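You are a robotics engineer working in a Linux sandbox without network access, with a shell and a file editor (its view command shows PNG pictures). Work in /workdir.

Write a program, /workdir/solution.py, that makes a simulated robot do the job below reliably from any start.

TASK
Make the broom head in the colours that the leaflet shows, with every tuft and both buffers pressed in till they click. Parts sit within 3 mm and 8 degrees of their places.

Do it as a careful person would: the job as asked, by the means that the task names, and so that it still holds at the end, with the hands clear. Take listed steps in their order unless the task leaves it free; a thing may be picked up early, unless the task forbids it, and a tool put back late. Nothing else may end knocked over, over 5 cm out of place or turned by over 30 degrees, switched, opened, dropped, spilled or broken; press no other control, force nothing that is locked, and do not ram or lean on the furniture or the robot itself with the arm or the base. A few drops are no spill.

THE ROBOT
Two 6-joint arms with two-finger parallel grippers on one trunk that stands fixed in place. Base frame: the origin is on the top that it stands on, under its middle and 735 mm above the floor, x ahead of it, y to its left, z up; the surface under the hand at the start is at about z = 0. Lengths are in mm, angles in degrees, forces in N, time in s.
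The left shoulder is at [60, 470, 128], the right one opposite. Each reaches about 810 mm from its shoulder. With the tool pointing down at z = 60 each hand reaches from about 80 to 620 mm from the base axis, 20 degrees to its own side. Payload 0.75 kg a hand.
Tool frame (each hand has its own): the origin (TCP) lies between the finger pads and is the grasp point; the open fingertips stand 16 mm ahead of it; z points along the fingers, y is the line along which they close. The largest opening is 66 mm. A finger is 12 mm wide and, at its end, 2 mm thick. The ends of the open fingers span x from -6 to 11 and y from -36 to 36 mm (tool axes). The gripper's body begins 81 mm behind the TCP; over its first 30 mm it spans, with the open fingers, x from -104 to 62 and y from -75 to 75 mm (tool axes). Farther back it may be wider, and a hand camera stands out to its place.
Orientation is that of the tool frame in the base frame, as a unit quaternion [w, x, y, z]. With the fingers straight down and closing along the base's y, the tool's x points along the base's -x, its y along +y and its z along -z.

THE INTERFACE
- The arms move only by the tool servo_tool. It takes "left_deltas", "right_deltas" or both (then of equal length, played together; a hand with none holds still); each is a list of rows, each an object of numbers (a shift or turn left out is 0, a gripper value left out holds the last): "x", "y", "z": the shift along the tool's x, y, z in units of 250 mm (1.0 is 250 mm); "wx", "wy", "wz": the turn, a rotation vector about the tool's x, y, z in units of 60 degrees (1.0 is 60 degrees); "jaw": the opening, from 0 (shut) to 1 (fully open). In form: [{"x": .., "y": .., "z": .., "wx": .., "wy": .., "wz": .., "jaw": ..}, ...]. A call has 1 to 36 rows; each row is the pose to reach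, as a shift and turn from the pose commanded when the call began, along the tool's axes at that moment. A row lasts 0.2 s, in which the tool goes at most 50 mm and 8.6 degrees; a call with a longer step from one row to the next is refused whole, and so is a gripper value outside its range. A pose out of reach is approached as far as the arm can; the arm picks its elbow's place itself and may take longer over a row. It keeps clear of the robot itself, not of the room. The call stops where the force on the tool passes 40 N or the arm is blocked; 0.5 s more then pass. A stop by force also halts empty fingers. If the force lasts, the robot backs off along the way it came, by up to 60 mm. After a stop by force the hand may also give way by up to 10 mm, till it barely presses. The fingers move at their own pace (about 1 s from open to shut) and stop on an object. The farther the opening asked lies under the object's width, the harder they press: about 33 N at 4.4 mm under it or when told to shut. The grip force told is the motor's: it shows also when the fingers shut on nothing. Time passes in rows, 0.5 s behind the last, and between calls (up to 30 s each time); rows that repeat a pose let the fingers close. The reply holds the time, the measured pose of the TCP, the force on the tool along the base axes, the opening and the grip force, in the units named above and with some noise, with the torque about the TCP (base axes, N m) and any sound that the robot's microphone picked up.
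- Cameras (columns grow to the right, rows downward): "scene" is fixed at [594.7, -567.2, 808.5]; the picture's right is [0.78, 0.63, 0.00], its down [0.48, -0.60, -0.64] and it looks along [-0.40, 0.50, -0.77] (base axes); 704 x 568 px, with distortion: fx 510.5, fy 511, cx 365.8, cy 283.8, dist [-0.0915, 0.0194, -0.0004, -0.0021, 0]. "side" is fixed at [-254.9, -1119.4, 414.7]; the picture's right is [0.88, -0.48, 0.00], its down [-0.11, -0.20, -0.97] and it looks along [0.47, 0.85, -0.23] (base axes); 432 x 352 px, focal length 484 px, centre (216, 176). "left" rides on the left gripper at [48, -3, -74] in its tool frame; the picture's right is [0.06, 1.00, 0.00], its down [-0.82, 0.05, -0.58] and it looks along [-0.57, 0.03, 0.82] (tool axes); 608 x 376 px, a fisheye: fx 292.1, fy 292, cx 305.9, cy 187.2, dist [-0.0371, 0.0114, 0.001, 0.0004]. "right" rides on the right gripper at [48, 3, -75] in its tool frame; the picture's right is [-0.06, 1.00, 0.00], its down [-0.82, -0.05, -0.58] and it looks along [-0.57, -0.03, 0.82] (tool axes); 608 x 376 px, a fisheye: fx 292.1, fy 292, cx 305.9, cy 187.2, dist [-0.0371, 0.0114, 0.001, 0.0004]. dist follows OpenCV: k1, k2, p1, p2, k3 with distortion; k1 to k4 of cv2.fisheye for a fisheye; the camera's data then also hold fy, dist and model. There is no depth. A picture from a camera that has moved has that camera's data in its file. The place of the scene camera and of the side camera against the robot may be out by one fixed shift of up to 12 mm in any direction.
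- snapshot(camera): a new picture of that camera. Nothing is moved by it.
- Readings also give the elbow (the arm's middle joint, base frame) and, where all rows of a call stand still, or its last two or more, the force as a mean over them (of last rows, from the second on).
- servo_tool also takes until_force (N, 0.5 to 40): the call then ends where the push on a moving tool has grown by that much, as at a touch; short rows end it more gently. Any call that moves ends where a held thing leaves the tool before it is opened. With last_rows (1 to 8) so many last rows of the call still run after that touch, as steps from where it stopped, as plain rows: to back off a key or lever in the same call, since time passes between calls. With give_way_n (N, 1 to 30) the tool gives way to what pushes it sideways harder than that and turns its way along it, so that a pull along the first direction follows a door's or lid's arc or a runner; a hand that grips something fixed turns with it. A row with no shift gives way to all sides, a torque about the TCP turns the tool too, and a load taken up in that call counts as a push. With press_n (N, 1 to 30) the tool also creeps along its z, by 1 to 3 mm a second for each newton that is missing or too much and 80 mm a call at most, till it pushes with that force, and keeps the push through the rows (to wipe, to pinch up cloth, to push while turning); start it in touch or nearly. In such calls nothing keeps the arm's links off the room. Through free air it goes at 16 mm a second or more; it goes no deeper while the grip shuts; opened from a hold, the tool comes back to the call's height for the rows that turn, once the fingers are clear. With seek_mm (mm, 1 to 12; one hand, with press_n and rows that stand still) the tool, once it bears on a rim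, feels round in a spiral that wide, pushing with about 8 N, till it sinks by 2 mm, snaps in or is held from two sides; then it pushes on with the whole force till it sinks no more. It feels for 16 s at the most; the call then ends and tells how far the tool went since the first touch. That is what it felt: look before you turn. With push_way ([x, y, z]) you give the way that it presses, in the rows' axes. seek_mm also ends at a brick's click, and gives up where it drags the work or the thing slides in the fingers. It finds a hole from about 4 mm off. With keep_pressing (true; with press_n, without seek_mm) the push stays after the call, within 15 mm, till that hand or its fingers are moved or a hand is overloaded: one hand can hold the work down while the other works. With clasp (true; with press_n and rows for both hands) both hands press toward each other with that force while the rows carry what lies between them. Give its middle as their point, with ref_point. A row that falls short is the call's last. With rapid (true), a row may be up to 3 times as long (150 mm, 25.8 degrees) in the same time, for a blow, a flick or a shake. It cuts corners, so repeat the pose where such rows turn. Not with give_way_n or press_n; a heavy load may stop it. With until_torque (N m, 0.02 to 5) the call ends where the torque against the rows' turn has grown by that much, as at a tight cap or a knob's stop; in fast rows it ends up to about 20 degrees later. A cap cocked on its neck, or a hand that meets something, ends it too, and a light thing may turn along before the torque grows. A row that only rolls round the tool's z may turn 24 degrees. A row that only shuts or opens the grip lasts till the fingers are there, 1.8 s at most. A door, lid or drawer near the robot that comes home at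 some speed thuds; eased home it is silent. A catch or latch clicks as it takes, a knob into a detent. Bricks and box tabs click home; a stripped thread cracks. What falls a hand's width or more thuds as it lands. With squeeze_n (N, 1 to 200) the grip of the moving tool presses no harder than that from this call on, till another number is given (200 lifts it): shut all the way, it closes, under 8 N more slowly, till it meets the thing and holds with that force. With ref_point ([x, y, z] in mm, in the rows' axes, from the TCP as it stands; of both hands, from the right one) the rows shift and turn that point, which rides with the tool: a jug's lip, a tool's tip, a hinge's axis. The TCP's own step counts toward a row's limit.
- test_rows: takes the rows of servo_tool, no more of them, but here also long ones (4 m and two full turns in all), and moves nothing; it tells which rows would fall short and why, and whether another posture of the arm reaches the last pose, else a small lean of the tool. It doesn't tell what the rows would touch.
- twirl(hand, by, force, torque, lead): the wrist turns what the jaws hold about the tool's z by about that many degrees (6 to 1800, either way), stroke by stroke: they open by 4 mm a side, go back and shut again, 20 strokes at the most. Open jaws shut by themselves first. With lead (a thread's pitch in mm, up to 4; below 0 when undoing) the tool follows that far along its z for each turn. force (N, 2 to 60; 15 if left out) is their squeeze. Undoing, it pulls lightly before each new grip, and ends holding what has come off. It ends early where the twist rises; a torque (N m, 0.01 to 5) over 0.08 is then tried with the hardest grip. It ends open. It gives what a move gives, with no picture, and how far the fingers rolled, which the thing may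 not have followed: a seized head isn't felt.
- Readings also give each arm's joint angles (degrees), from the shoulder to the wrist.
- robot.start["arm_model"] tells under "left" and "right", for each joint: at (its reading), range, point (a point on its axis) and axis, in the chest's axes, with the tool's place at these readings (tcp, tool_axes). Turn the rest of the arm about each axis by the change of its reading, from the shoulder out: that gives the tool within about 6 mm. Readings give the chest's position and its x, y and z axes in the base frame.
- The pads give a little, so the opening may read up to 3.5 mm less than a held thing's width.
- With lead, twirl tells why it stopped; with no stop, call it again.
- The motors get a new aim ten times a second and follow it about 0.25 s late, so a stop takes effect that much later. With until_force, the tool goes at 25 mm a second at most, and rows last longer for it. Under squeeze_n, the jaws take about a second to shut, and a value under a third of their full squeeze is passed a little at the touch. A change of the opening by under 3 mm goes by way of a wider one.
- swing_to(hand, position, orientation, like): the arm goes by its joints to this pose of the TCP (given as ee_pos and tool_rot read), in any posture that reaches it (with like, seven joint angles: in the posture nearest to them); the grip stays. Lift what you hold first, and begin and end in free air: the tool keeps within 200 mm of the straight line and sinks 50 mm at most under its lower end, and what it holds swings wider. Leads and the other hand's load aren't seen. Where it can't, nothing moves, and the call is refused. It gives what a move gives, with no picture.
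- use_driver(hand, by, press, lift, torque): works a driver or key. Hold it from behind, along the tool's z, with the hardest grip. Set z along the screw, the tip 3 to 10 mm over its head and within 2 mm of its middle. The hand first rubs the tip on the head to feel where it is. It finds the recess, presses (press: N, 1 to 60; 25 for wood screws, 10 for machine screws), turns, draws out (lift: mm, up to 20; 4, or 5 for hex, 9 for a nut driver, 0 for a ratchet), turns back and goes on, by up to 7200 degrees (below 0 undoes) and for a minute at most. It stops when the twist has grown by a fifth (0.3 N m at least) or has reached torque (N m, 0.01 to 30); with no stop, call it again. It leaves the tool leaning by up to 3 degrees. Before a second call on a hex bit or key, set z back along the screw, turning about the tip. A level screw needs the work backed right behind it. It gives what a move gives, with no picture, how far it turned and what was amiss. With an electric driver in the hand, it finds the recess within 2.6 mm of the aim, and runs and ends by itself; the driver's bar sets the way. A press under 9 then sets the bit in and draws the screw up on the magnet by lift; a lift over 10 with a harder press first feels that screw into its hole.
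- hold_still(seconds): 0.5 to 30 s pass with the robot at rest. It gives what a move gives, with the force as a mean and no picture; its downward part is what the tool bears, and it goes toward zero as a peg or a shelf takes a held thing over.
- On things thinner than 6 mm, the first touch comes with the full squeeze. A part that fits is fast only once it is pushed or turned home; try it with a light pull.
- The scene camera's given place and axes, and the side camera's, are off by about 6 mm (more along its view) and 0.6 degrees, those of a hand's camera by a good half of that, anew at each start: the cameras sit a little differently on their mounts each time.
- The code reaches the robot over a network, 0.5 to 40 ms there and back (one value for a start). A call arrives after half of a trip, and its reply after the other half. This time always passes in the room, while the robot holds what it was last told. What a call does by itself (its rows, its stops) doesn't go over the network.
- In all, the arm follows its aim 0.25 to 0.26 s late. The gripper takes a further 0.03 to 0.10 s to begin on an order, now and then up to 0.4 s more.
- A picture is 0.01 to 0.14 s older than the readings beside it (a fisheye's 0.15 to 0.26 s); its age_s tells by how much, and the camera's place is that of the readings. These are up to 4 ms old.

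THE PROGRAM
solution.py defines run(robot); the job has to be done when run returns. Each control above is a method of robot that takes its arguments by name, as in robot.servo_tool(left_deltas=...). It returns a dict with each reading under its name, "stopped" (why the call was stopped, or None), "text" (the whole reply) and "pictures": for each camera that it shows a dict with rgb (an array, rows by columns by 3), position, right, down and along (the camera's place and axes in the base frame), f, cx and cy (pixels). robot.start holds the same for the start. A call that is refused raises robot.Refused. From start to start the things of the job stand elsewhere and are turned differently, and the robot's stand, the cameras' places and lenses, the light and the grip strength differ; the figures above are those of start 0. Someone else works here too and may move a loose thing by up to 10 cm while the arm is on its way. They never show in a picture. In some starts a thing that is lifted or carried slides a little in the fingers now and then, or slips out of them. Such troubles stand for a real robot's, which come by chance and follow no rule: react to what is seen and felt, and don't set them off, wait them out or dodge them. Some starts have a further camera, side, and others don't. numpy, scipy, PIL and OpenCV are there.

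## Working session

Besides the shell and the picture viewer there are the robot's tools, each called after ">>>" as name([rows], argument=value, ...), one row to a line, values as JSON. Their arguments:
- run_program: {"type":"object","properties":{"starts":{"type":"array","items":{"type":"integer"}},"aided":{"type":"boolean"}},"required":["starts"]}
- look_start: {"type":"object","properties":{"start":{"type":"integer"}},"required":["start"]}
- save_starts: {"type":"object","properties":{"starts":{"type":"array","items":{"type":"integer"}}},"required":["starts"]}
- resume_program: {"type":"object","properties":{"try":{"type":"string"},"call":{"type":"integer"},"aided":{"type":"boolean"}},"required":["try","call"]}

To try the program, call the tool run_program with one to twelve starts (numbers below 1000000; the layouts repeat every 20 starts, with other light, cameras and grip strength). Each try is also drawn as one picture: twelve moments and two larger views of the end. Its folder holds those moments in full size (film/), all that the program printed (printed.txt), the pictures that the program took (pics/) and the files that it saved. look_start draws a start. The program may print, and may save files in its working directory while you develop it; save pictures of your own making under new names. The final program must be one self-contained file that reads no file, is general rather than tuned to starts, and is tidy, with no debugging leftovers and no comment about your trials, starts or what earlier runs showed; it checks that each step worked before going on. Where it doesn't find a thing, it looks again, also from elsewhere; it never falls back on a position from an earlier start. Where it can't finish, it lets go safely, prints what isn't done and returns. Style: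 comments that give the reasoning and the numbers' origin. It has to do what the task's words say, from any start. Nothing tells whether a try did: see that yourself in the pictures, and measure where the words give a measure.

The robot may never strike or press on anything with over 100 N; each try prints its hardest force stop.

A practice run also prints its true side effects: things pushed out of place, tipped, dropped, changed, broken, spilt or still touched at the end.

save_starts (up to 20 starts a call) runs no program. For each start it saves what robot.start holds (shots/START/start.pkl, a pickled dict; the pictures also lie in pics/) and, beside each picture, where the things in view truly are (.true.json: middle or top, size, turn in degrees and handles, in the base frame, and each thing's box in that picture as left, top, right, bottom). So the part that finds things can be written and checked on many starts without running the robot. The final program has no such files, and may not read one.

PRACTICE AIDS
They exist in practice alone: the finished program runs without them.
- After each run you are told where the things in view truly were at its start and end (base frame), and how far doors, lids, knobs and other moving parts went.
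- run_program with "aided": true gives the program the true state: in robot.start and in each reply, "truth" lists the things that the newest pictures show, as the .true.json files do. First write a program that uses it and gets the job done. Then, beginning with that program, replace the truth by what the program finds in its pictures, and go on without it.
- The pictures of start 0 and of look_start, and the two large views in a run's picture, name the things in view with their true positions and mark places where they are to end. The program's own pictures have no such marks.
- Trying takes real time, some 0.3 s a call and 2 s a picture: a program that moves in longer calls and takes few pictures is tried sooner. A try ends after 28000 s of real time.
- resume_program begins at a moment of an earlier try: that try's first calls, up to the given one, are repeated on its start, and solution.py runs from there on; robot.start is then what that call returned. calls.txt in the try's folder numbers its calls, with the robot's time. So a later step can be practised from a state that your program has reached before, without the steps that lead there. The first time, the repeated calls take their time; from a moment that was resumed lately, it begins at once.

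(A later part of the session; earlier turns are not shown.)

```bash
cd /workdir && cat src/a_head.py src/b_arm.py
```

```text
"""Assemble the broom head that the leaflet shows.

The hand cameras do all the seeing. The arms' errors are first fitted to the hole patterns of the stock
and the racks; then the leaflet is read and the parts are found. Each part is measured again before it
is gripped and once more in the hand, lowered by touch, and pressed till its click is heard. A part
that lies, or is out of one arm's reach, goes by way of a rack or the board. After any trouble the hand
is emptied and the bench is searched anew.

Lengths are in mm, angles in degrees and forces in N, in the base frame unless another is named.
"""

import copy
import math
from collections import namedtuple
from functools import cached_property, lru_cache
from itertools import product
from operator import itemgetter

import cv2
import numpy as np
from scipy import ndimage
from scipy.optimize import least_squares
from scipy.spatial.transform import Rotation

first = itemgetter(0)       # candidates are tuples that begin with their cost or their match
UP = np.array([0.0, 0.0, 1.0])
DOWN = np.diag([-1.0, 1.0, -1.0])       # the tool pointing down, closing along the base's y

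# The work, in mm, as the hand cameras measure it.
KINDS = "cream", "golden", "dark", "buffer"
MAT_Z, RACK_Z, STEP_Z, STOCK_Z = 12.0, 24.0, 22.0, 36.0
HOLE_R, HOLE_DEPTH = 6.7, 14.0
STOCK_HOLES = np.array([(42.0 * row, 40.0 * col) for row in (0.5, -0.5) for col in range(-3, 4)])
PINS, PIN_TOP = np.array([(0.0, -163.0), (0.0, 163.0)]), 37.0
RACK_HOLES = np.array([(-30.0, 60.0 * k - 90) for k in range(4)] + [(30.0, 60.0 * k - 60) for k in range(3)])


class Trouble(Exception):
    """A step did not work."""


def unit(v):
    return np.asarray(v, float) / (np.linalg.norm(v) + 1e-12)


def turn(rotvec):
    """The matrix of a rotation vector in degrees."""
    return cv2.Rodrigues(np.radians(np.asarray(rotvec, float)))[0]


def rotvec(matrix):
    return Rotation.from_matrix(matrix).as_rotvec(degrees=True)


def rx(a):
    return turn([a, 0, 0])


def ry(a):
    return turn([0, a, 0])


def rz(a):
    return turn([0, 0, a])


def shortest_turn(a, b):
    """The matrix that turns one unit vector into another."""
    normal = np.cross(a, b)
    return turn(unit(normal) * math.degrees(math.atan2(np.linalg.norm(normal), a @ b)))


def heading(v):
    return math.degrees(math.atan2(v[1], v[0]))


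def attitude(yaw, lean=0.0):
    """The tool pointing down with its camera looking toward yaw, the fingers leaning that way by lean."""
    return rz(yaw) @ ry(-lean) @ DOWN


class Arm:
    """One arm: its kinematics, what its readings are off by, and moves that allow for its friction.

    Joint angles here are the six of a plain elbow arm with a ball wrist. A pose is a true one,
    that is, corrected by self.error, unless it is called read or commanded.
    """

    WRIST_TO_TOOL = np.array([[0, 0, 1.0], [0, 1, 0], [-1, 0, 0]])
    # A joint comes to rest this many degrees short of its command, whichever way it last went.
    FRICTION = np.array([0.28, 0.65, 0.5, 0.15, 0.15, 0.35])
    STIFFNESS = np.array([400, 230, 340, 60, 100, 30.0])        # N m per radian of lag, from force and lag
    # The ranges of robot.start["arm_model"] less a margin; elbow and wrist also keep 20 degrees from straight.
    MID_RANGE, HALF_RANGE = np.array([0, -80, 89, 0, 70.5, 0]), np.array([150, 66, 69, 160, 50.5, 165])

    def __init__(self, robot, name):
        self.robot, self.name = robot, name
        self.side = 1 if name == "left" else -1
        model = robot.start["arm_model"][name]
        points = np.array(model["point"])
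        self.shoulder = robot.start["chest position"] + points[1] @ np.array(robot.start["chest axes"])
        self.links = np.linalg.norm(np.diff([points[1], points[3], points[5], model["tcp"]], axis=0), axis=1)
        # Six joint zeros, the camera's shift and turn on its mount, two joints' flex, the shoulder's shift.
        self.error = np.zeros(17)
        self.board_colour = np.float32([150, 135, 105])     # as this arm's camera last saw it
        self.clicks = 0         # parts heard to snap in, less those heard to pop out again
        self.shut = False       # whether the fingers were last told to shut
        self.read(robot.start)
        self.command = self.read_pose

    def read(self, reply):
        w, x, y, z = reply[self.name + "_tool_rot"]
        self.read_pose = np.array(reply[self.name + "_ee_pos"]), Rotation.from_quat([x, y, z, w]).as_matrix()
        self.q = self.ik(*self.read_pose)
        self.gap = reply[self.name + "_finger_gap"]
        self.force = np.array(reply[self.name + "_contact_force"])
        heard = str(reply.get("heard"))
        self.clicks += ("snap" in heard) - ("pop" in heard)

    def chain(self, q):
        """Elbow, wrist, TCP and the tool's axes at these joint angles."""
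        upper = rz(q[0]) @ ry(q[1])
        fore = upper @ ry(q[2])
        hand = fore @ rx(q[3]) @ ry(q[4]) @ rx(q[5])
        elbow = self.shoulder + upper[:, 0] * self.links[0]
        wrist = elbow + fore[:, 0] * self.links[1]
        return elbow, wrist, wrist + hand[:, 0] * self.links[2], hand @ self.WRIST_TO_TOOL

    def fk(self, q):
        return self.chain(q)[2:]

    def ik(self, p, axes):
        """Elbow-up joint angles for a pose; beyond reach, those of the stretched arm."""
        a, b, c = self.links
        w = p - axes[:, 2] * c - self.shoulder
        r, d = math.hypot(w[0], w[1]), np.linalg.norm(w)
        upper = math.atan2(w[2], r) + math.acos(min(1.0, (d * d + a * a - b * b) / (2 * d * a)))
        fore = math.atan2(w[2] - a * math.sin(upper), r - a * math.cos(upper))
        m = (rz(heading(w)) @ ry(-math.degrees(fore))).T @ axes @ self.WRIST_TO_TOOL.T
        wrist = math.atan2(m[1, 0], -m[2, 0]), math.acos(np.clip(m[0, 0], -1, 1)), math.atan2(m[0, 1], m[0, 2])
        return np.r_[heading(w), np.degrees([-upper, upper - fore, *wrist])]

    def offsets(self, q, error):
        """True joint angles less read ones: fixed zeros, and flex that grows with the lever of the load."""
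        lever = math.cos(math.radians(q[1])), math.cos(math.radians(q[1] + q[2] + q[4]))
        return error[:6] + [0, error[12] * lever[0], 0, 0, error[13] * lever[1], 0]

    def true_pose(self, q, error):
        p, axes = self.fk(q + self.offsets(q, error))
        return p + error[14:], axes

    @property
    def pose(self):
        return self.true_pose(self.q, self.error)

    def where(self, point):
        """The place of a point that rides with the tool."""
        p, axes = self.pose
        return p + axes @ point

    def levers(self, q, point):
        """How far such a point goes for a degree of each joint, as columns."""
        places = [p + axes @ point for p, axes in map(self.fk, q + 0.01 * np.eye(7, 6))]
        return (np.array(places[:6]) - places[6]).T / 0.01

    @staticmethod
    def sag(q):
        """Command less angle in the middle of each joint's friction: the arm's weight draws it down."""
        return np.array([0, -0.4 - 1.2 * math.cos(math.radians(q[1])), -0.65, 0, 0, 0])

    def aim(self, p, axes):
        """The joint readings at which the tool truly has this pose."""
        q = self.ik(p - self.error[14:], axes)
        return q - self.offsets(q, self.error)

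    def strain(self, p, axes):
        """0 with all joints in mid-range, 1 or more with one some degrees from its limit or from straight."""
        return np.abs((self.aim(p, axes) - self.MID_RANGE) / self.HALF_RANGE).max()

    def within_reach(self, p, axes):
        """This pose, drawn toward the shoulder as far as the elbow needs to stay bent."""
        inward = unit((self.shoulder - p) * [1, 1, 0])
        for _ in range(60):
            if self.aim(p, axes)[2] >= self.MID_RANGE[2] - self.HALF_RANGE[2]:
                break
            p = p + 3 * inward
        return p, axes

    def call(self, control, **arguments):
        try:
            reply = control(**arguments)
        except self.robot.Refused as refusal:
            raise Trouble(f"the {self.name} arm's move was refused ({refusal})") from None
        self.read(reply)
        if reply["stopped"]:
            # The command is now where the arm was at the stop; since then it has sagged. See swing().
            self.command = self.fk(self.q + self.sag(self.q))
            raise Trouble(f"the {self.name} arm was {reply['stopped']}")

    def servo(self, poses, jaw=None):
        """Play commanded poses as rows, in as many calls as they need; jaw is the opening in mm."""
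        poses, self.shut = self.in_small_steps(poses), self.shut if jaw is None else jaw == 0
        while poses:
            p0, axes0 = self.command
            rows = []
            for p, axes in poses[:36]:
                spin = rotvec(axes0.T @ axes)
                if rows and np.linalg.norm(spin) > 160:     # a rotation vector wraps round at 180
                    break
                row = dict(zip(("x", "y", "z", "wx", "wy", "wz"), np.r_[axes0.T @ (p - p0) / 250, spin / 60].tolist()))
                if jaw is not None:
                    row["jaw"] = jaw / 66
                rows.append(row)
            self.call(self.robot.servo_tool, **{self.name + "_deltas": rows})
            self.command, poses = poses[len(rows) - 1], poses[len(rows):]

    def move(self, *waypoints, jaw=None, step=35.0):
        """Go in straight lines through true poses (p, axes), by about step mm a row."""
        path, q0, p0 = [], self.q, self.pose[0]
        for p, axes in waypoints:
            q1 = self.aim(p, axes)
            by = q1 - q0
            spin = abs(by[1] + by[2] + by[4]) + abs(by[3]) + abs(by[0] - by[5])     # pitch, bank and yaw
            n = max(1, math.ceil(max(np.linalg.norm(p - p0) / step, spin / 6.5)))
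            for t in np.arange(1, n + 1) / n:
                # Blending the joints turns the hand the way that its wrist can go.
                path.append(self.aim(p0 + t * (p - p0), self.true_pose(q0 + t * by, self.error)[1]))
            q0, p0 = q1, np.asarray(p, float)
        before, lead = self.q, self.ik(*self.command) - self.q - self.sag(self.q)
        poses = []
        for q in path:
            # Each joint's command leads by its friction; a joint that has hardly to move keeps its lead.
            share = np.minimum(1, np.abs(q - before) / 0.12)
            lead = np.clip(lead + share * (np.sign(q - before) * self.FRICTION - lead), -self.FRICTION, self.FRICTION)
            poses.append(self.fk(q + self.sag(q) + lead))
            before = q
        self.servo(poses + poses[-1:], jaw)

    def in_small_steps(self, poses):
        """Split steps that are longer than a row may be (50 mm, 8.6 degrees)."""
        out, (p0, axes0) = [], self.command
        for p, axes in poses:
            spin = rotvec(axes0.T @ axes)
            n = max(1, math.ceil(max(np.linalg.norm(p - p0) / 48, np.linalg.norm(spin) / 8.3)))
            out += [(p0 + (p - p0) * k / n, axes0 @ turn(spin * k / n)) for k in range(1, n + 1)]
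            p0, axes0 = p, axes
        return out

    def bends(self, q, point, shift):
        """The joints' turns that shift a point of the tool by so much.

        The elbow and the wrist's two bends do it alone, by some 0.4 degrees a mm. With the wrist bent
        sideways or nearly straight they would have to turn much farther, and the first joints help.
        """
        for helping in ((0, 0), (1, 0), (1, 1)):
            inverse = np.linalg.pinv(self.levers(q, point) * [*helping, 1, 1, 1, 0])
            if np.abs(inverse @ UP).max() < 0.6:
                break
        return inverse @ shift

    def hover(self, p, axes, point, height):
        """Come straight down to where lower() starts from, if it is to pass this pose after height mm."""
        q = self.aim(p, axes)
        for _ in range(10):
            q = q + self.bends(q, point, height / 10 * UP)
        start = self.true_pose(q, self.error)
        self.move(self.within_reach(np.r_[p[:2], max(self.pose[0][2], start[0][2])], axes), start, step=12)

    def lower(self, point, goal, free=0.0):
        """Take a point of the tool down to goal by steps, till it is there, sticks or clicks; gives the height left.

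        Friction leaves the first two joints a slack of 5 to 12 mm at the tool, so they stay still if they
        can. Each step is commanded from where the joints are, which bounds the push at a touch. Till
        free mm over the goal nothing can be touched, and what the steps miss by is learnt. A roll out
        and back, which swings the point by 1.4 mm at the most, halves the scatter of a step.
        """
        trim, stalls, clicks = np.zeros(6), 0, self.clicks
        roll = np.r_[0, 0, 0, 0, 0, 80 / max(20, math.hypot(*point[:2]))]
        for _ in range(50):
            now = self.where(point)
            left = now[2] - goal[2]
            if left < 0.8 or stalls == 3 or self.clicks > clicks:
                break
            by = self.bends(self.q, point, np.r_[(goal - now)[:2], -min(left, 2.5) - 0.8 * stalls])
            moving = np.abs(by) > 0.07
            present_lead = self.ik(*self.command) - self.q
            lead = np.where(moving, self.sag(self.q) + np.sign(by) * self.FRICTION + trim, present_lead)
            aim = self.q + by
            self.servo([self.fk(aim + lead + roll), self.fk(aim + lead)])
            if left > free + 2.5:
                trim += 0.5 * moving * (aim - self.q)
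            stalls = stalls + 1 if now[2] - self.where(point)[2] < 0.7 else 0
        return self.where(point)[2] - goal[2]

    def grip(self, opening):
        """Rows that repeat the pose give the fingers their time."""
        self.servo([self.command] * 3, opening)

    def push(self, point, force):
        """Stay here, and bear down with a point of the tool by so many N, as far as friction lets it be known.

        A command that only lay deeper would also push sideways, as the joints give unequally.
        """
        torques = -force * np.degrees(self.levers(self.q, point)[2]) / 1000
        self.servo([self.fk(self.q + self.sag(self.q) + np.degrees(torques / self.STIFFNESS))] * 2)

    def swing(self, p, axes):
        """Go by the joints. As the pose is an absolute one, the command is known again afterwards."""
        q = self.aim(p, axes)
        p, axes = self.fk(q + self.sag(q))
        x, y, z, w = Rotation.from_matrix(axes).as_quat().tolist()
        # The robot counts seven joints, from the zeros and in the senses of robot.start["arm_model"].
        like = [-self.side * q[0], q[1] + 78.8, 0, q[2] + 11.2, -self.side * q[3], q[4], -self.side * q[5]]
        self.call(self.robot.swing_to, hand=self.name, position=p.tolist(), orientation=[w, x, y, z],
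                  like=[float(angle) for angle in like])
        self.command = p, axes

    def look(self):
        """A picture is up to 0.26 s old, so the arm first stands still."""
        self.read(self.robot.hold_still(seconds=0.5))
        return View(self, self.robot.snapshot(camera=self.name)["pictures"][self.name])
```

```bash
cd /workdir && cat src/g_job.py
```

```text
# Where the left hand goes to take pictures; the right one mirrors it. First, to find the stock: x, y, z.
FIRST_LOOKS = (215, 20, 215), (215, -40, 240), (250, 80, 240), (180, 20, 260), (290, 20, 260)
# Round the stock and over a rack, with all joints in play: x and y from the stock, z, yaw, lean.
CALIBRATION_LOOKS = ((0, 30, 150, -50, 0), (-20, 60, 150, -30, 20), (10, 60, 170, 50, -10),
                     (70, 200, 200, 0, 0), (100, 260, 170, -20, 10))
# Over half the bench, so that each spot and the leaflet are seen several times: x from the stock, y, z, yaw.
STATIONS = ((45, 40, 220, 0), (95, 100, 220, 0), (45, 160, 220, 0), (45, 220, 220, -45), (145, 220, 220, -45),
            (145, 220, 220, 0), (65, 230, 220, 0), (95, 280, 220, 45), (195, 280, 220, 45), (195, 280, 220, 90),
            (45, 340, 220, 0), (45, 460, 220, 0), (145, 400, 270, -90), (245, 400, 270, -90))


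class Job:
    def __init__(self, robot):
        self.arms = [Arm(robot, "left"), Arm(robot, "right")]
        self.calibration = Calibration(self.arms)
        self.bench = self.planner = None
        self.seats, self.placed, self.loose = [], [], []
        self.silent = []        # seats whose part is in and was pressed, but gave no click
        self.busy = None        # the arm that is over the work
        self.held = None        # what it holds, in its tool's frame
        self.views = []         # pictures of the loose parts as they are now

    # Moving about

    @staticmethod
    def parked(arm):
        return np.array([300, 450 * arm.side, 280.0]), attitude(0)

    def use(self, arm):
        """Only one arm is over the work at a time."""
        if self.busy not in (None, arm):
            self.travel(self.busy, *self.parked(self.busy))
        self.busy = arm

    def travel(self, arm, p, axes, jaw=None):
        """Rise, cross above the tufts and come down to a pose. Long ways and turns keep well short of the leaflet."""
        self.use(arm)
        height = CARRY if self.held and self.held.is_tuft else OVER
        way = [(np.r_[at[:2], max(at[2], height)], turned) for at, turned in (arm.pose, (p, axes))]
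        # The leaflet's foot is at least 250 mm beyond the stock, and the hand's body stands out by 104.
        short = self.calibration.stock.place[0] + 140 if self.calibration.stock else np.inf
        if max(at[0] for at, _ in way) > short and not alike(*way, 100, 20):
            way[1:1] = [(np.r_[min(at[0], short), at[1:]], turned) for at, turned in way]
        arm.move(*[arm.within_reach(*pose) for pose in way + [(p, axes)]], jaw=jaw)

    @staticmethod
    def rise(arm, z=OVER):
        p, axes = arm.pose
        arm.move(arm.within_reach(np.r_[p[:2], max(p[2], z)], axes), step=25)

    # Looking

    def calibrate(self, arm):
        """Find the stock, then see it and a rack from several sides."""
        for x, y, z in FIRST_LOOKS:
            self.travel(arm, np.array([x, arm.side * y, z], float), attitude(0))
            if self.calibration.add(arm.look()):
                break
        else:
            raise Trouble("the stock is not to be seen")
        x0, y0 = self.calibration.stock.place[:2]
        for x, y, z, yaw, lean in CALIBRATION_LOOKS:
            arm.move((np.array([x0 + x, y0 + arm.side * y, z]), attitude(arm.side * yaw, lean)))
            self.views.append(arm.look())
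            self.calibration.add(self.views[-1])

    def survey(self, arm, nth=0):
        """Pictures of an arm's half of the bench; each further round is taken from other places."""
        shift, spin = ((0, 0, 0), 0) if nth % 2 == 0 else ((-30, 35, -30), -20)
        views = []
        for station in STATIONS:
            p = (np.add(station[:3], shift) + [self.calibration.stock.place[0], 0, 0]) * [1, arm.side, 1]
            pose = p, attitude(arm.side * (station[3] + spin), -20)
            arm.move(pose) if views else self.travel(arm, *pose, jaw=66)
            views.append(arm.look())
        return views

    def get_to_know_the_bench(self):
        for arm in self.arms:
            arm.swing(*self.parked(arm))
        for arm in self.arms:
            self.calibrate(arm)
            for view in self.survey(arm):
                self.views.append(view)
                self.calibration.add(view, refit=False)
            self.calibration.fit()
        self.bench = Bench(self.calibration.stock, self.arms)
        self.planner = Planner(self.bench, self.arms)
        for view in self.views:
            view.place(view.arm.error)
            self.bench.interpret(view)
        for nth in range(1, 4):
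            self.bench.find_sheet(self.views)
            kinds = self.bench.read_leaflet(self.views)
            if kinds:
                break
            self.views += [self.bench.interpret(view) for arm in self.arms for view in self.survey(arm, nth)]
        else:
            raise Trouble("the leaflet could not be read")
        self.seats = [Part(kind, seat) for kind, seat in zip(kinds, self.bench.seats)]
        self.seats += [Part("buffer", self.bench.stock.at([*pin, STEP_Z - STOCK_Z])) for pin in PINS]
        self.take_stock(0.55)

    def empty_seats(self, kind):
        return [seat for seat in self.seats if seat.kind == kind and seat not in self.placed]

    def missing(self):
        known = [part.kind for part in self.loose]
        return {kind: max(0, len(self.empty_seats(kind)) - known.count(kind)) for kind in KINDS}

    def others(self, part=None):
        return [other for other in self.placed + self.loose if other is not part]

    def take_stock(self, least):
        """Forget the loose parts that the pictures no longer show in their places, and search them for the missing."""
        def still_there(part):
            views = [view for view in views_of(self.views, part, 5) if np.linalg.norm(view.eye - part.foot) < 380]
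            bench = self.bench.among(self.others(part))
            return len(views) < 3 or (fit_upright(views, part) if part.upright else fit_free(views, part, bench)) > 0.6

        self.loose = list(filter(still_there, self.loose))
        if any(self.missing().values()):
            self.loose += Search(self.views, self.bench, self.others()).parts(self.missing(), least)

    def search(self, nth):
        """Look for what is missing: on the side of the arm that last worked, then on the other.

        Clutter matches a part by up to 0.7, so a poor match is believed only when there is nowhere else to look.
        """
        self.views = self.views[-len(STATIONS):]
        for arm, least in zip(sorted(self.arms, key=lambda arm: arm is not self.busy), (0.75, 0.55)):
            self.views += [self.bench.interpret(view) for view in self.survey(arm, nth)]
            self.take_stock(least)
            if not any(self.missing().values()):
                return

    def inspect(self, arm, part, axes):
        """Measure a part again from just above, as it may have rolled or been moved."""
        # The fingers hide nothing that lies 14 degrees from their direction, seen from the camera.
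        sight, camera = axes @ ry(-14)[:, 2], axes @ [48, 0, -74]
        p = part.middle - camera + sight * (max(OVER - part.middle[2], 75) + camera[2]) / sight[2]
        level, tilted, self.views = copy.copy(part), copy.copy(part), []

        def look(aside):
            self.travel(arm, p + aside * axes[:, 1] * [1, 1, 0], axes, jaw=letting_go(part) + 8)
            self.views.append(self.bench.interpret(arm.look()))

        quality, found = 0, level
        if part.is_tuft and part.upright:
            look(0)
            quality = fit_upright(self.views, level, 12)
        if quality < 0.7:
            look(-30)       # only two views tell how a part is tilted
            look(30)
            bench = self.bench.among(self.others(part))
            views = [without(view, bench.parts) for view in self.views]
            upright = [fit for fit in fit_seated(views, bench, part.kind) if math.dist(fit[1].middle, part.middle) < 60]
            if part.upright:
                upright.append((fit_upright(self.views, level, 12), level))
            fits = [(quality + 0.1, fit) for quality, fit in upright]       # the likelier poses
            fits += [(fit_free(views, tilted, bench), tilted), *fit_lying(views, bench, part.kind, part.middle)]
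            quality, found = max(fits, key=first)
        if quality < 0.6 or found.doubles(self.placed):
            self.loose.remove(part)
            raise Trouble(f"the {part.kind} part is no longer where it was")
        seen = colours(self.views[-1], found.at(np.linspace(0.4, 0.95, 7) * found.length))
        part.foot, part.axis, self.views = found.foot, found.axis, []
        likest = max(KINDS[:3], key=seen.get)
        if part.is_tuft and seen[likest] > seen[part.kind] + 0.5:
            taken_for, part.kind = part.kind, likest
            raise Trouble(f"the tuft that was taken for {taken_for} is {likest}")

    def look_over(self):
        """See from above that every seat still has its part, and count those that do not as empty."""
        views = []
        for arm in sorted(self.arms, key=lambda arm: arm is not self.busy):
            for y in (35, 125):
                self.travel(arm, self.bench.stock.at([-15, arm.side * y, 150]), attitude(0, -10), jaw=66)
                views.append(self.bench.interpret(arm.look()))
        for seat in self.seats:
            top = seat.at(seat.length) + ring(12) * 0.7 * seat.radius(seat.length)
            near = sorted(views, key=lambda view: math.dist(view.eye[:2], seat.foot[:2]))[:2]
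            if max(colours(view, top)[seat.kind] for view in near) < 0.25:
                self.placed.remove(seat)

    # Handling

    def reach_for(self, move, opening):
        """Bring the fingers down to a part. Till it is in the hand, its place is unknown and this pose has failed."""
        _, part, arm, _, (p, axes), place = move
        self.travel(arm, np.r_[p[:2], max(OVER, p[2] + 40)], axes, jaw=opening)
        self.loose.remove(part)
        self.planner.shunned.append(move.pose)
        # A makeshift has little to spare, so it is come to by small steps from over all that is near.
        # Its fingertips may come to rest on an edge beside the part, and still get hold of it.
        tops = [other.at([0, other.length])[:, 2].max() for other in [part] + self.others() if other.distance(p) < 35]
        height, enough = (10, 3) if place else (np.clip(max(tops, default=0) + 32 - p[2], 10, 70), 6)
        arm.hover(p, axes, TCP, height)
        if arm.lower(TCP, p, height - 10) > enough:
            raise Trouble(f"something is in the fingers' way to the {part.kind} part")

    def shove(self, move):
        _, part, arm, _, (p, axes), _ = move
        self.reach_for(move, FORK)
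        way = SHOVE * unit((part.middle - p - axes @ FINGERTIPS) * [1, 1, 0])
        arm.move((p + way, axes), step=5)
        raise Trouble(f"no grasp had room at the {part.kind} part, so it was pushed on")

    def pick(self, move):
        _, part, arm, grasp, (p, axes), _ = move
        self.reach_for(move, grasp.opening)
        taken, clicks = part.into(*arm.pose), arm.clicks
        arm.grip(0)
        if arm.clicks > clicks:
            raise Trouble(f"the {part.kind} part was in a seat, and has clicked home between the fingers")
        if not -7 < arm.gap - grasp.width < 4:      # the pads give, so the opening reads too small
            raise Trouble(f"the fingers did not close on the {part.kind} part")
        self.planner.shunned.pop()
        self.held = Part(part.kind, taken.foot * [1, 0, 1], unit(taken.axis * [1, 0, 1]))       # the pads centre it
        if not part.upright:
            out = self.planner.way_out(part, move.pose, grasp.width, self.others())
            arm.move(arm.within_reach(p + out, axes), step=10)

    def see_held(self, arm):
        """Measure how the part sits in the hand; it may have slid."""
        view = self.bench.interpret(arm.look())
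        for spread in (1, 2.5) if arm.gap > 5 else ():
            part = self.held.out_of(*view.tool)
            if fit_held(view, part, spread) > 0.6:
                self.held = part.into(*view.tool)
                return view
        raise Trouble(f"the {self.held.kind} part is not properly in the hand")

    def drift(self, view, place):
        """How far from their reckoned places this view shows the holes around place."""
        rims = self.bench.seats * [1, 1, 0] + self.bench.height(self.bench.seats)[:, None] * UP
        pixels = find_holes(view)
        shifts = [seen - rim for rim in rims if math.dist(rim[:2], place.foot[:2]) < 65
                  for seen in view.on_plane(pixels, rim[2]) if math.dist(seen, rim) < 6]
        return np.median(shifts, axis=0) if shifts else np.zeros(3)

    def carry(self, arm, place, height):
        """Take the held part over place, with the tool at this height; gives the tool's attitude there."""
        _, pose = self.planner.pose_to_leave(arm, self.held, place, self.others())
        if not pose:
            raise Trouble(f"no room for the hand with the {place.kind} part")
        self.travel(arm, np.r_[pose[0][:2], height], pose[1])
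        return pose[1]

    def bring_over(self, arm, place):
        """Carry the held part over place and see both. Gives the tool's attitude, and where place is seen."""
        # A tuft is first seen higher up: one that has swung in the fingers must not go down between the others.
        for height in (CARRY, OVER) if place.is_tuft else (OVER,):
            axes = self.carry(arm, place, height)
            view = self.see_held(arm)
        return axes, place.foot + self.drift(view, place)

    def put(self, arm, place):
        """Bring the held part into a hole or onto a pin. In a seat it has to click; a rack only has to take it."""
        is_seat, clicks = place in self.seats, arm.clicks
        depth = (self.bench.height(place.foot) if place.is_tuft else PIN_TOP) - place.foot[2]
        # After a second miss the aim goes round a circle, as a part finds its way from 1.5 mm off.
        for aside in [0 * UP] * 2 + list(2.2 * ring(6)):
            axes, goal = self.bring_over(arm, place)
            goal, foot = goal + aside, self.held.foot
            half_in = Part(place.kind, goal + depth / 2 * UP, place.axis)
            arm.hover(*aligned(self.held, half_in, axes), foot, depth / 2 + 14)
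            left = arm.lower(foot, goal, depth + 1)
            if is_seat and left < depth - 4:
                self.press(arm, foot, goal, clicks)
                left = arm.where(foot)[2] - goal[2] if place.is_tuft else 0
            if left < 6 or arm.clicks > clicks:
                break
            arm.push(foot, 0)       # it stands on the rim, where it would topple
            self.rise(arm)
        else:
            raise Trouble(f"the {place.kind} part would not go in")
        # From here on it is never pulled: the stock is light, and would come out of its cradle.
        self.let_go(arm)
        if is_seat and arm.clicks > clicks:
            self.placed.append(place)
        else:
            self.loose.append(copy.copy(place))

    def lay(self, arm, place, axes, doubt=0):
        """Leave the held part at a place on the board. It is lowered by touch, from doubt mm higher than usual."""
        arm.hover(*aligned(self.held, place, axes), self.held.foot, 14 + doubt)
        arm.lower(self.held.foot, place.foot, 6 + doubt)
        self.let_go(arm)
        self.loose.append(copy.copy(place))

    def lay_anywhere(self, arm):
        """A part that is held anyhow may have swung, and hang lower than is thought."""
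        place = self.planner.open_stand(arm, self.held, self.others())
        self.lay(arm, place, self.carry(arm, place, OVER), 40)

    @staticmethod
    def press(arm, point, goal, clicks):
        """Press harder and harder till one more click is heard, which takes 3 to 20 N; tells whether it came."""
        for force in (6, 10, 15, 20, 25):
            if arm.clicks == clicks and arm.where(point)[2] > goal[2] - 6:      # any deeper, there is nothing to press
                arm.push(point, force)
        return arm.clicks > clicks

    def let_go(self, arm):
        """The joints' load comes off first, or the hand would jump; 2 N remain so as not to pull."""
        arm.push(self.held.foot, 2)
        arm.grip(letting_go(self.held))
        self.held = None
        self.rise(arm)

    def poke(self, arm, part, seat, axes):
        """Press a part that is in its seat home with the shut fingertips."""
        top, clicks = seat.at(seat.length), arm.clicks
        p = top - axes @ FINGERTIPS
        self.travel(arm, np.r_[p[:2], OVER + 10], axes, jaw=0)
        arm.hover(p, axes, FINGERTIPS, 24)
        arm.lower(FINGERTIPS, top, 16)
        clicked = self.press(arm, FINGERTIPS, top, clicks)
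        left = arm.where(FINGERTIPS)[2] - top[2]
        arm.push(FINGERTIPS, 0)
        self.rise(arm)
        if not clicked and abs(left) > 5:
            raise Trouble(f"the {part.kind} part could not be pressed home")
        self.loose.remove(part)
        self.placed.append(seat)
        if not clicked:
            self.silent.append(seat)

    def recover(self):
        """After a trouble: get the hand up and empty."""
        arm = self.busy
        if arm.gap < 5:
            self.held = None
        elif arm.shut and not self.held:
            arm.grip(min(arm.gap + 6, 66))
        self.rise(arm, CARRY)
        arm.swing(*arm.within_reach(*arm.pose))     # after a stop, the command is known only roughly
        if self.held:
            self.lay_anywhere(arm)

    # The job

    def moves(self, kind):
        """Moves that bring a part of this kind nearer to a seat, the most wanted first; None for an impossible one."""
        plan, seats = self.planner, self.empty_seats(kind)
        # The outermost part goes first, which leaves the ones that both arms reach for the last seats.
        parts = [part for part in self.loose if part.kind == kind]
        parts.sort(key=lambda part: -abs(self.bench.stock.local(part.foot)[1]))
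        # What is in its seat has only to be pressed. On a tuft's top the hand is above all its neighbours.
        for part in parts:
            for seat in filter(part.sits_in, seats):
                move = plan.next_move(seat, [seat], [] if seat.is_tuft else self.others(part))
                yield move and move._replace(part=part)
        # What has fallen on the stock is taken off before more tufts wall it in.
        for part in self.loose:
            if any(part.distance(seat.at([10, 45, 80])).min() < 25 for seat in self.seats):
                yield plan.move_aside(part, self.others(part))
        # A part's tilt in the hand is known well enough for a seat only if it stood upright before.
        for relays in range(4):
            yield from (plan.next_move(part, seats, self.others(part), relays)
                        for part in parts if relays or part.upright)
        # No usual grasp has room: try a fair makeshift one, then clear the neighbours away.
        yield from (plan.makeshift(part, self.others(part), self.arms, 12) for part in parts)
        for other in self.loose:
            if any(other is not part and math.dist(other.middle, part.middle) < 90 for part in parts):
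                yield plan.move_aside(other, self.others(other))
        # Still none: a poor grasp, a push out of the corner, any grasp at all.
        for part in parts:
            yield plan.makeshift(part, self.others(part), self.arms, 20)
            yield plan.shove(part, self.others(part), self.arms)
            yield plan.makeshift(part, self.others(part), self.arms)

    def step(self, move):
        """Carry out a move, unless the part turns out to lie so that it has to be planned anew."""
        _, part, arm, grasp, (_, axes), place = move
        self.inspect(arm, part, axes)
        if any(map(part.sits_in, self.empty_seats(part.kind))):     # it may have clicked already, so it is not pulled
            if place in self.seats and part.sits_in(place):
                self.poke(arm, part, place, axes)
        elif not grasp:
            if move := self.planner.shove(part, self.others(part), [arm]):
                self.shove(move)
        elif not place:
            if move := self.planner.makeshift(part, self.others(part), [arm]):
                self.pick(move)
                self.lay_anywhere(arm)
        elif part.upright or place not in self.seats:
            _, pose = self.planner.pose_to_take(arm, grasp, part, self.others(part))
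            if pose:
                self.pick(move._replace(pose=pose))
                if place in self.seats or self.planner.is_hole(place):
                    self.put(arm, place)
                else:
                    self.lay(arm, place, self.bring_over(arm, place)[0])

    def work(self):
        """The leaflet's order is that of KINDS. Each of the 16 parts takes one to four moves."""
        troubles, upset = [], False     # how many parts were set at each trouble; whether the last is still to mend
        for _ in range(120):
            try:
                if upset:
                    self.recover()
                    self.search(len(troubles) - 1)
                    upset = False
                if len(self.placed) == len(self.seats):
                    self.look_over()
                kinds = [kind for kind in KINDS if self.empty_seats(kind)]
                if not kinds:
                    return
                move = next(filter(None, self.moves(kinds[0])), None)
                if not move:
                    self.planner.shunned.clear()        # a pose that has failed once is better than none
                    raise Trouble(f"no {kinds[0]} part is found that can be brought to a seat")
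                self.step(move)
            except Trouble as trouble:
                troubles.append(len(self.placed))
                if troubles.count(len(self.placed)) == 10:
                    raise
                print(f"Trying again: {trouble}")
                upset = True
        raise Trouble("too many moves led nowhere")

    def report(self):
        if not self.seats:
            print("Not done: no part was set.")
        for kind in KINDS:
            if self.empty_seats(kind):
                print(f"Not done: {len(self.empty_seats(kind))} {kind} part(s) are not set.")
        for seat in self.silent:
            print(f"Not sure: the {seat.kind} part at {seat.foot[:2].round()} was pressed, but gave no click.")
        if self.seats and len(self.placed) == len(self.seats) and not self.silent:
            print("Done: all tufts and both buffers clicked home.")


def run(robot):
    job = Job(robot)
    try:
        job.get_to_know_the_bench()
        job.work()
    except Exception as trouble:        # whatever it is, the hand still has to be emptied and taken away
        print(f"Stopped: {trouble}")
    try:
        if job.busy:
            job.recover()
        job.use(None)
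    except Trouble as trouble:
        print(f"The hand is not clear: {trouble}")
    job.report()
```

```bash
cd /workdir && cat src/f_plan.py
```

```text
# Heights of the TCP: fingertips clear a set tuft (102 high) at OVER, and so does a held tuft at CARRY.
OVER, CARRY = 140.0, 190.0
TCP, FINGERTIPS = np.zeros(3), np.array([4.5, 0, 16])       # in the tool's frame
SHOVE, FORK = 70.0, 6.0     # how far a tuft is pushed out of a corner, and an opening that centres its peg
ROLLS = np.array([rz(roll) for roll in range(0, 360, 15)])


@lru_cache
def hand_points(opening):
    """Points on the fingers, as the hand's camera shows them, and on the body, as the robot's description bounds it."""
    z = np.arange(16.0, -81, -6)
    low, high, thick = (np.interp(-z, (-16, 0, 20, 45, 62), sizes)
                        for sizes in ((-1, -6, -10, -17, -22), (10, 12, 17, 26, 32), (2, 6, 10, 16, 26)))
    fingers = [np.c_[x, side * (opening / 2 + y), z] for x in np.linspace(low, high, 5)
               for y in (0 * z, thick) for side in (-1, 1)]

    def box(*spans):
        grid = np.stack(np.meshgrid(*[np.linspace(a, b, round((b - a) / 17) + 1) for a, b in spans]), -1).reshape(-1, 3)
        return grid[np.any((grid == grid.min(axis=0)) | (grid == grid.max(axis=0)), axis=1)]

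    palm, camera = box((-104, 62), (-75, 75), (-111, -81)), box((34, 62), (-17, 17), (-81, -64))
    wrist = box((-45, 45), (-45, 45), (-240, -111))
    return np.concatenate(fingers), np.concatenate([palm, camera, wrist])


class Grasp:
    """A way to hold a part: its axis leans against the fingers, foot toward the camera, and a point on it is at pad."""

    def __init__(self, kind, lean, pad, h, spare=7):
        axis = -ry(lean)[:, 2]
        self.held, self.lean, self.by_tips = Part(kind, pad - h * axis, axis), lean, pad[2] > 0
        widest = h + 9 / max(0.1, abs(axis[0]))      # a cone is held where it leaves the pads
        self.width = 2 * self.held.radius(widest)
        self.opening = self.width + 2 * spare
        self.risk = (pad[2] - 8) * 0.7 + abs(h - 0.6 * self.held.length) / 20       # of a shallow or lopsided hold

    @staticmethod
    def usual(kind):
        """Some lean lets the camera see the foot; more gives reach; much takes up what lies, by the fingertips."""
        if kind == "buffer":
            return [Grasp(kind, lean, (4, 0, 10), 10.5) for lean in (8, 18, 28, 45)]
        return ([Grasp(kind, lean, (2.5, 0, 0), 70) for lean in (14, 22, 29, 35)]
                + [Grasp(kind, lean, (4, 0, 7), 62) for lean in (35, 42, 48, 68, 90, -90)])

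    @staticmethod
    def makeshift(kind):
        """For what has fallen into a corner: anywhere along it, at any lean, and by less of the fingertips."""
        return [Grasp(kind, lean, (4, 0, z), h, spare) for lean in range(-110, 111, 20) for z in (8, 12)
                for h in ((8,) if kind == "buffer" else (18, 32, 46, 60, 72)) for spare in (2.5, 5)]


def letting_go(part):
    """The opening that leaves 3 mm on each side."""
    return 2 * part.radius(part.length) + 6


def alike(a, b, shift, spin):
    """Whether two poses differ by less than this shift and this turn."""
    return math.dist(a[0], b[0]) < shift and np.linalg.norm(rotvec(a[1].T @ b[1])) < spin


def aligned(held, place, axes):
    """The pose nearest to this attitude that has the held part at place."""
    axes = shortest_turn(axes @ held.axis, place.axis) @ axes
    return place.foot - axes @ held.foot, axes


# One leg of a part's way: where the tool takes it up, and where it is to go (None: anywhere in the open).
# With no grasp, the part is only pushed on from that pose.
Move = namedtuple("Move", "cost part arm grasp pose place", defaults=[None] * 5)


class Planner:
    """Chooses hand, grasp and attitude so that the hand keeps clear of everything, and the next move of a part."""

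    def __init__(self, bench, arms):
        self.bench, self.arms = bench, arms
        self.shunned = []       # poses at which a grasp has failed

    def crowding(self, p, axes, opening, others, slack=0.0):
        """A cost for the hand's way straight down to this pose; infinite if it cuts a margin by more than slack."""
        fingers, body = (p + points @ axes.T for points in hand_points(opening))
        beside_board = np.abs(self.bench.stock.local(body)[:, 1]) > 400     # other work, up to 45 mm high, lies there
        floor = np.maximum(self.bench.height(body, 10), 45 * beside_board)
        gaps = [(fingers[:, 2] - self.bench.height(fingers, 2)).min() * 4, (body[:, 2] - floor).min() - 4]
        points = np.concatenate([fingers, body])
        gaps.append(self.bench.distance_to_uprights(points).min() - 8)
        low = points[points[:, 2] < 125]
        for other in others:
            near = low[np.linalg.norm(low - other.middle, axis=1) < 100]
            if len(near) and min(gaps) >= -slack:
                gaps.append(other.distance(near + np.arange(0, 81, 16)[:, None, None] * UP).min() - 2)
        return np.inf if min(gaps) < -slack else np.sum(6 * np.exp(-np.array(gaps) / 4))

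    @staticmethod
    def poses(arm, held, place, tilt=55, slant=20):
        """(cost, pose) for each turn of the hand about the part's axis that has the held part at place.

        The fingers point down within tilt degrees, and the line between them is level within slant.
        """
        frame = rz(heading(place.axis)) @ ry(math.degrees(math.acos(np.clip(place.axis[2], -1, 1))))
        upright = shortest_turn(DOWN @ held.axis, UP) @ DOWN
        turns = frame @ ROLLS @ upright
        steep = -turns[:, 2, 2] > math.cos(math.radians(tilt))
        level = np.abs(turns[:, 2, 1]) < math.sin(math.radians(slant))
        for axes in turns[steep & level]:
            p = place.foot - axes @ held.foot
            strain = arm.strain(p, axes)
            if (strain < 1 and arm.strain(np.r_[p[:2], OVER], axes) < 1
                    and arm.strain(*arm.within_reach(np.r_[p[:2], CARRY], axes)) < 1.05):
                yield 2 * strain ** 4 + 5 * abs(axes[2, 1]), (p, axes)

    def roomiest(self, poses, opening, others, slack=0.0, to_beat=np.inf):
        """The (cost, pose) that is best when its crowding counts too."""
        best = np.inf, None
        for cost, pose in sorted(poses, key=first):
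            if cost < min(best[0], to_beat):
                best = min(best, (cost + self.crowding(*pose, opening, others, slack), pose), key=first)
        return best

    def untried(self, poses):
        return [(cost, pose) for cost, pose in poses if not any(alike(pose, other, 6, 20) for other in self.shunned)]

    def pose_to_take(self, arm, grasp, part, others):
        return self.roomiest(self.untried(self.poses(arm, grasp.held, part)), grasp.opening, others)

    def pose_to_leave(self, arm, held, place, others):
        return self.roomiest(self.poses(arm, held, place), letting_go(held), others)

    def makeshift(self, part, others, arms, limit=np.inf):
        """The best move that takes up a part anyhow, if it costs less than limit; the fingers may brush past things."""
        best = Move(limit)
        for grasp in Grasp.makeshift(part.kind):
            for arm in arms:
                poses = self.untried(self.poses(arm, grasp.held, part, 45, 45))
                cost, pose = self.roomiest(poses, grasp.opening, others + [part], 4.0, best.cost - grasp.risk)
                best = min(best, Move(cost + grasp.risk, part, arm, grasp, pose), key=first)
        return best if best.pose else None

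    def shove(self, part, others, arms):
        """The best move that pushes a lying tuft along itself, if possible toward the nearer end of the stock."""
        best = Move(np.inf)
        for h in (-14, part.length + 14) if part.is_tuft and not part.upright else ():
            behind = Part(part.kind, part.at(h) - 2 * UP)
            way = SHOVE * unit((part.middle - behind.foot) * [1, 1, 0])
            gain = abs(self.bench.stock.local(part.middle + way)[1]) / 3
            for arm, lean in product(arms, range(-30, 46, 15)):
                tips = Part(part.kind, FINGERTIPS, -ry(lean)[:, 2])     # as if they set a part down behind the tuft
                for cost, (p, axes) in self.untried(self.poses(arm, tips, behind)):
                    cost += self.crowding(p, axes, FORK, others + [part], 2.0) - gain
                    if cost < best.cost and arm.strain(p + way, axes) < 1:
                        cost += sum(self.crowding(p + k * way / 3, axes, FORK, others, 2.0) for k in (1, 2, 3)) / 2
                        best = min(best, Move(cost, part, arm, None, (p, axes)), key=first)
        return best if best.pose else None

    def way_out(self, part, pose, opening, others):
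        """How to draw a gripped part 70 mm out from between others: straight up unless along itself is freer."""
        h, reach = np.linspace(0, part.length, 9), np.arange(10, 71, 10)[:, None, None]

        def hand_passes(way):
            return all(self.crowding(pose[0] + d * way, pose[1], opening, others, 2.0) < np.inf for d in (35, 70))

        def room(way):      # brushing past by 2 mm is as good as any room
            return min([(other.distance(part.at(h) + reach * way) - part.radius(h)).min() for other in others] + [-2])

        lengthwise = [unit(np.r_[way[:2], max(way[2], 0.1)]) for way in (part.axis, -part.axis) if way[2] > -0.3]
        return 70 * max([UP, *filter(hand_passes, lengthwise)], key=room)

    def is_hole(self, place):
        return place.foot[2] < self.bench.height(place.foot) - 5

    @staticmethod
    def is_free(place, others):
        """No other part is at this place or over it."""
        h = np.linspace(0, place.length, 9)
        column = place.at(h) + np.arange(0, 81, 10)[:, None, None] * UP
        return all((other.distance(column) - place.radius(h)).min() > 3 for other in others)

    def spots(self):
        """Places on the bare board, well away from the arms' feet."""
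        xs, ys = (-40, 0, 35, 95, 135, 175, 212), (-350, -305, -255, -75, -38, 0, 38, 75, 255, 305, 350)
        spots = self.bench.stock.at(level_grid(xs, ys, MAT_Z - STOCK_Z))
        return spots[(self.bench.height(spots, 30) == MAT_Z) & (self.bench.distance_to_uprights(spots) > 60)]

    def stands(self, kind):
        """Where a part may wait between two grasps: a tuft in a rack or lying on the board, a buffer on the board."""
        if kind == "buffer":
            return [Part(kind, spot) for spot in self.spots()]
        axes = [rz(yaw) @ unit([HEAD_TO, 0, HEAD_R - PEG_R]) for yaw in range(0, 360, 45)]
        # It is let go 4 mm up, which keeps the fingertips off the board.
        lying = [Part(kind, spot + (PEG_R + 4) * UP - TUFT_LENGTH / 2 * axis * [1, 1, 0], axis)
                 for spot in self.spots() for axis in axes]
        return ([Part(kind, seat) for seat in self.bench.seats[len(STOCK_HOLES):]]
                + [part for part in lying if np.all(self.bench.height(part.at([0, 40, 80]), 14) == MAT_Z)])

    def open_stand(self, arm, held, others):
        """The place on the board with most room where a held part can be left: lying, upright, or else as it hangs."""
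        hangs = DOWN @ held.axis
        lift = max(0, -hangs[2]) * held.length + math.hypot(*hangs[:2]) * held.radius(held.length)
        stands = [(0, stand) for stand in self.stands(held.kind) if not stand.upright]
        for spot in self.spots():
            stands += [(0, Part(held.kind, spot)), (10, Part(held.kind, spot + lift * UP, hangs))]

        def cost(stand):
            ends = stand.at([0, stand.length])
            room = min(70, self.bench.distance_to_uprights(ends).min() / 2,
                       *(other.distance(ends).min() for other in others))
            walls = sum(np.any(self.bench.height(ends + reach * ring(8)[:, None]) != MAT_Z) for reach in (20, 35, 50))
            return self.pose_to_leave(arm, held, stand, others)[0] - room / 5 + 2 * walls

        return min(((extra + cost(stand), stand) for extra, stand in stands), key=first)[1]

    def next_move(self, part, goals, others, relays=0):
        """The first leg of the part's best way to a goal by that many stands, found backward; None if there is none."""
        grasps = Grasp.usual(part.kind)

        @lru_cache(None)
        def way(arm, grasp, place, leaving):
            if place.is_tuft and not (place.upright or grasp.by_tips):
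                return np.inf, None
            if not leaving:
                return self.pose_to_take(arm, grasp, place, others)
            # The more a part leans in the hand, the less sure is its foot's place. A rack's holes forgive that.
            if place.upright and place.foot[2] > MAT_Z + 5 and abs(grasp.lean) > 35:
                return np.inf, None
            return self.pose_to_leave(arm, grasp.held, place, others)

        def best_leg(start, ends):
            best = Move(np.inf)
            for grasp in grasps:
                for arm in self.arms:
                    cost = abs(grasp.lean) / 10 + grasp.by_tips
                    if ends and cost + ends[0][0] < best.cost:
                        picking, pose = way(arm, grasp, start, False)
                        for rest, end in ends:
                            total = cost + picking + rest + math.dist(start.foot, end.foot) / 200
                            if total < best.cost:
                                total += way(arm, grasp, end, True)[0]
                                best = min(best, Move(total, start, arm, grasp, pose, end), key=first)
            return best

        ends = [(0, goal) for goal in goals if self.is_free(goal, others)]
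        stands = [stand for stand in self.stands(part.kind) if relays and self.is_free(stand, others)]
        for _ in range(relays):
            ends = sorted([(best_leg(stand, ends).cost, stand) for stand in stands], key=first)
            ends = [end for end in ends if end[0] < np.inf]
        move = best_leg(part, ends)
        return move if move.pose else None

    def move_aside(self, part, others):
        stands = [stand for stand in self.stands(part.kind) if math.dist(stand.middle, part.middle) > 100]
        return self.next_move(part, stands, others) or self.makeshift(part, others, self.arms)
```

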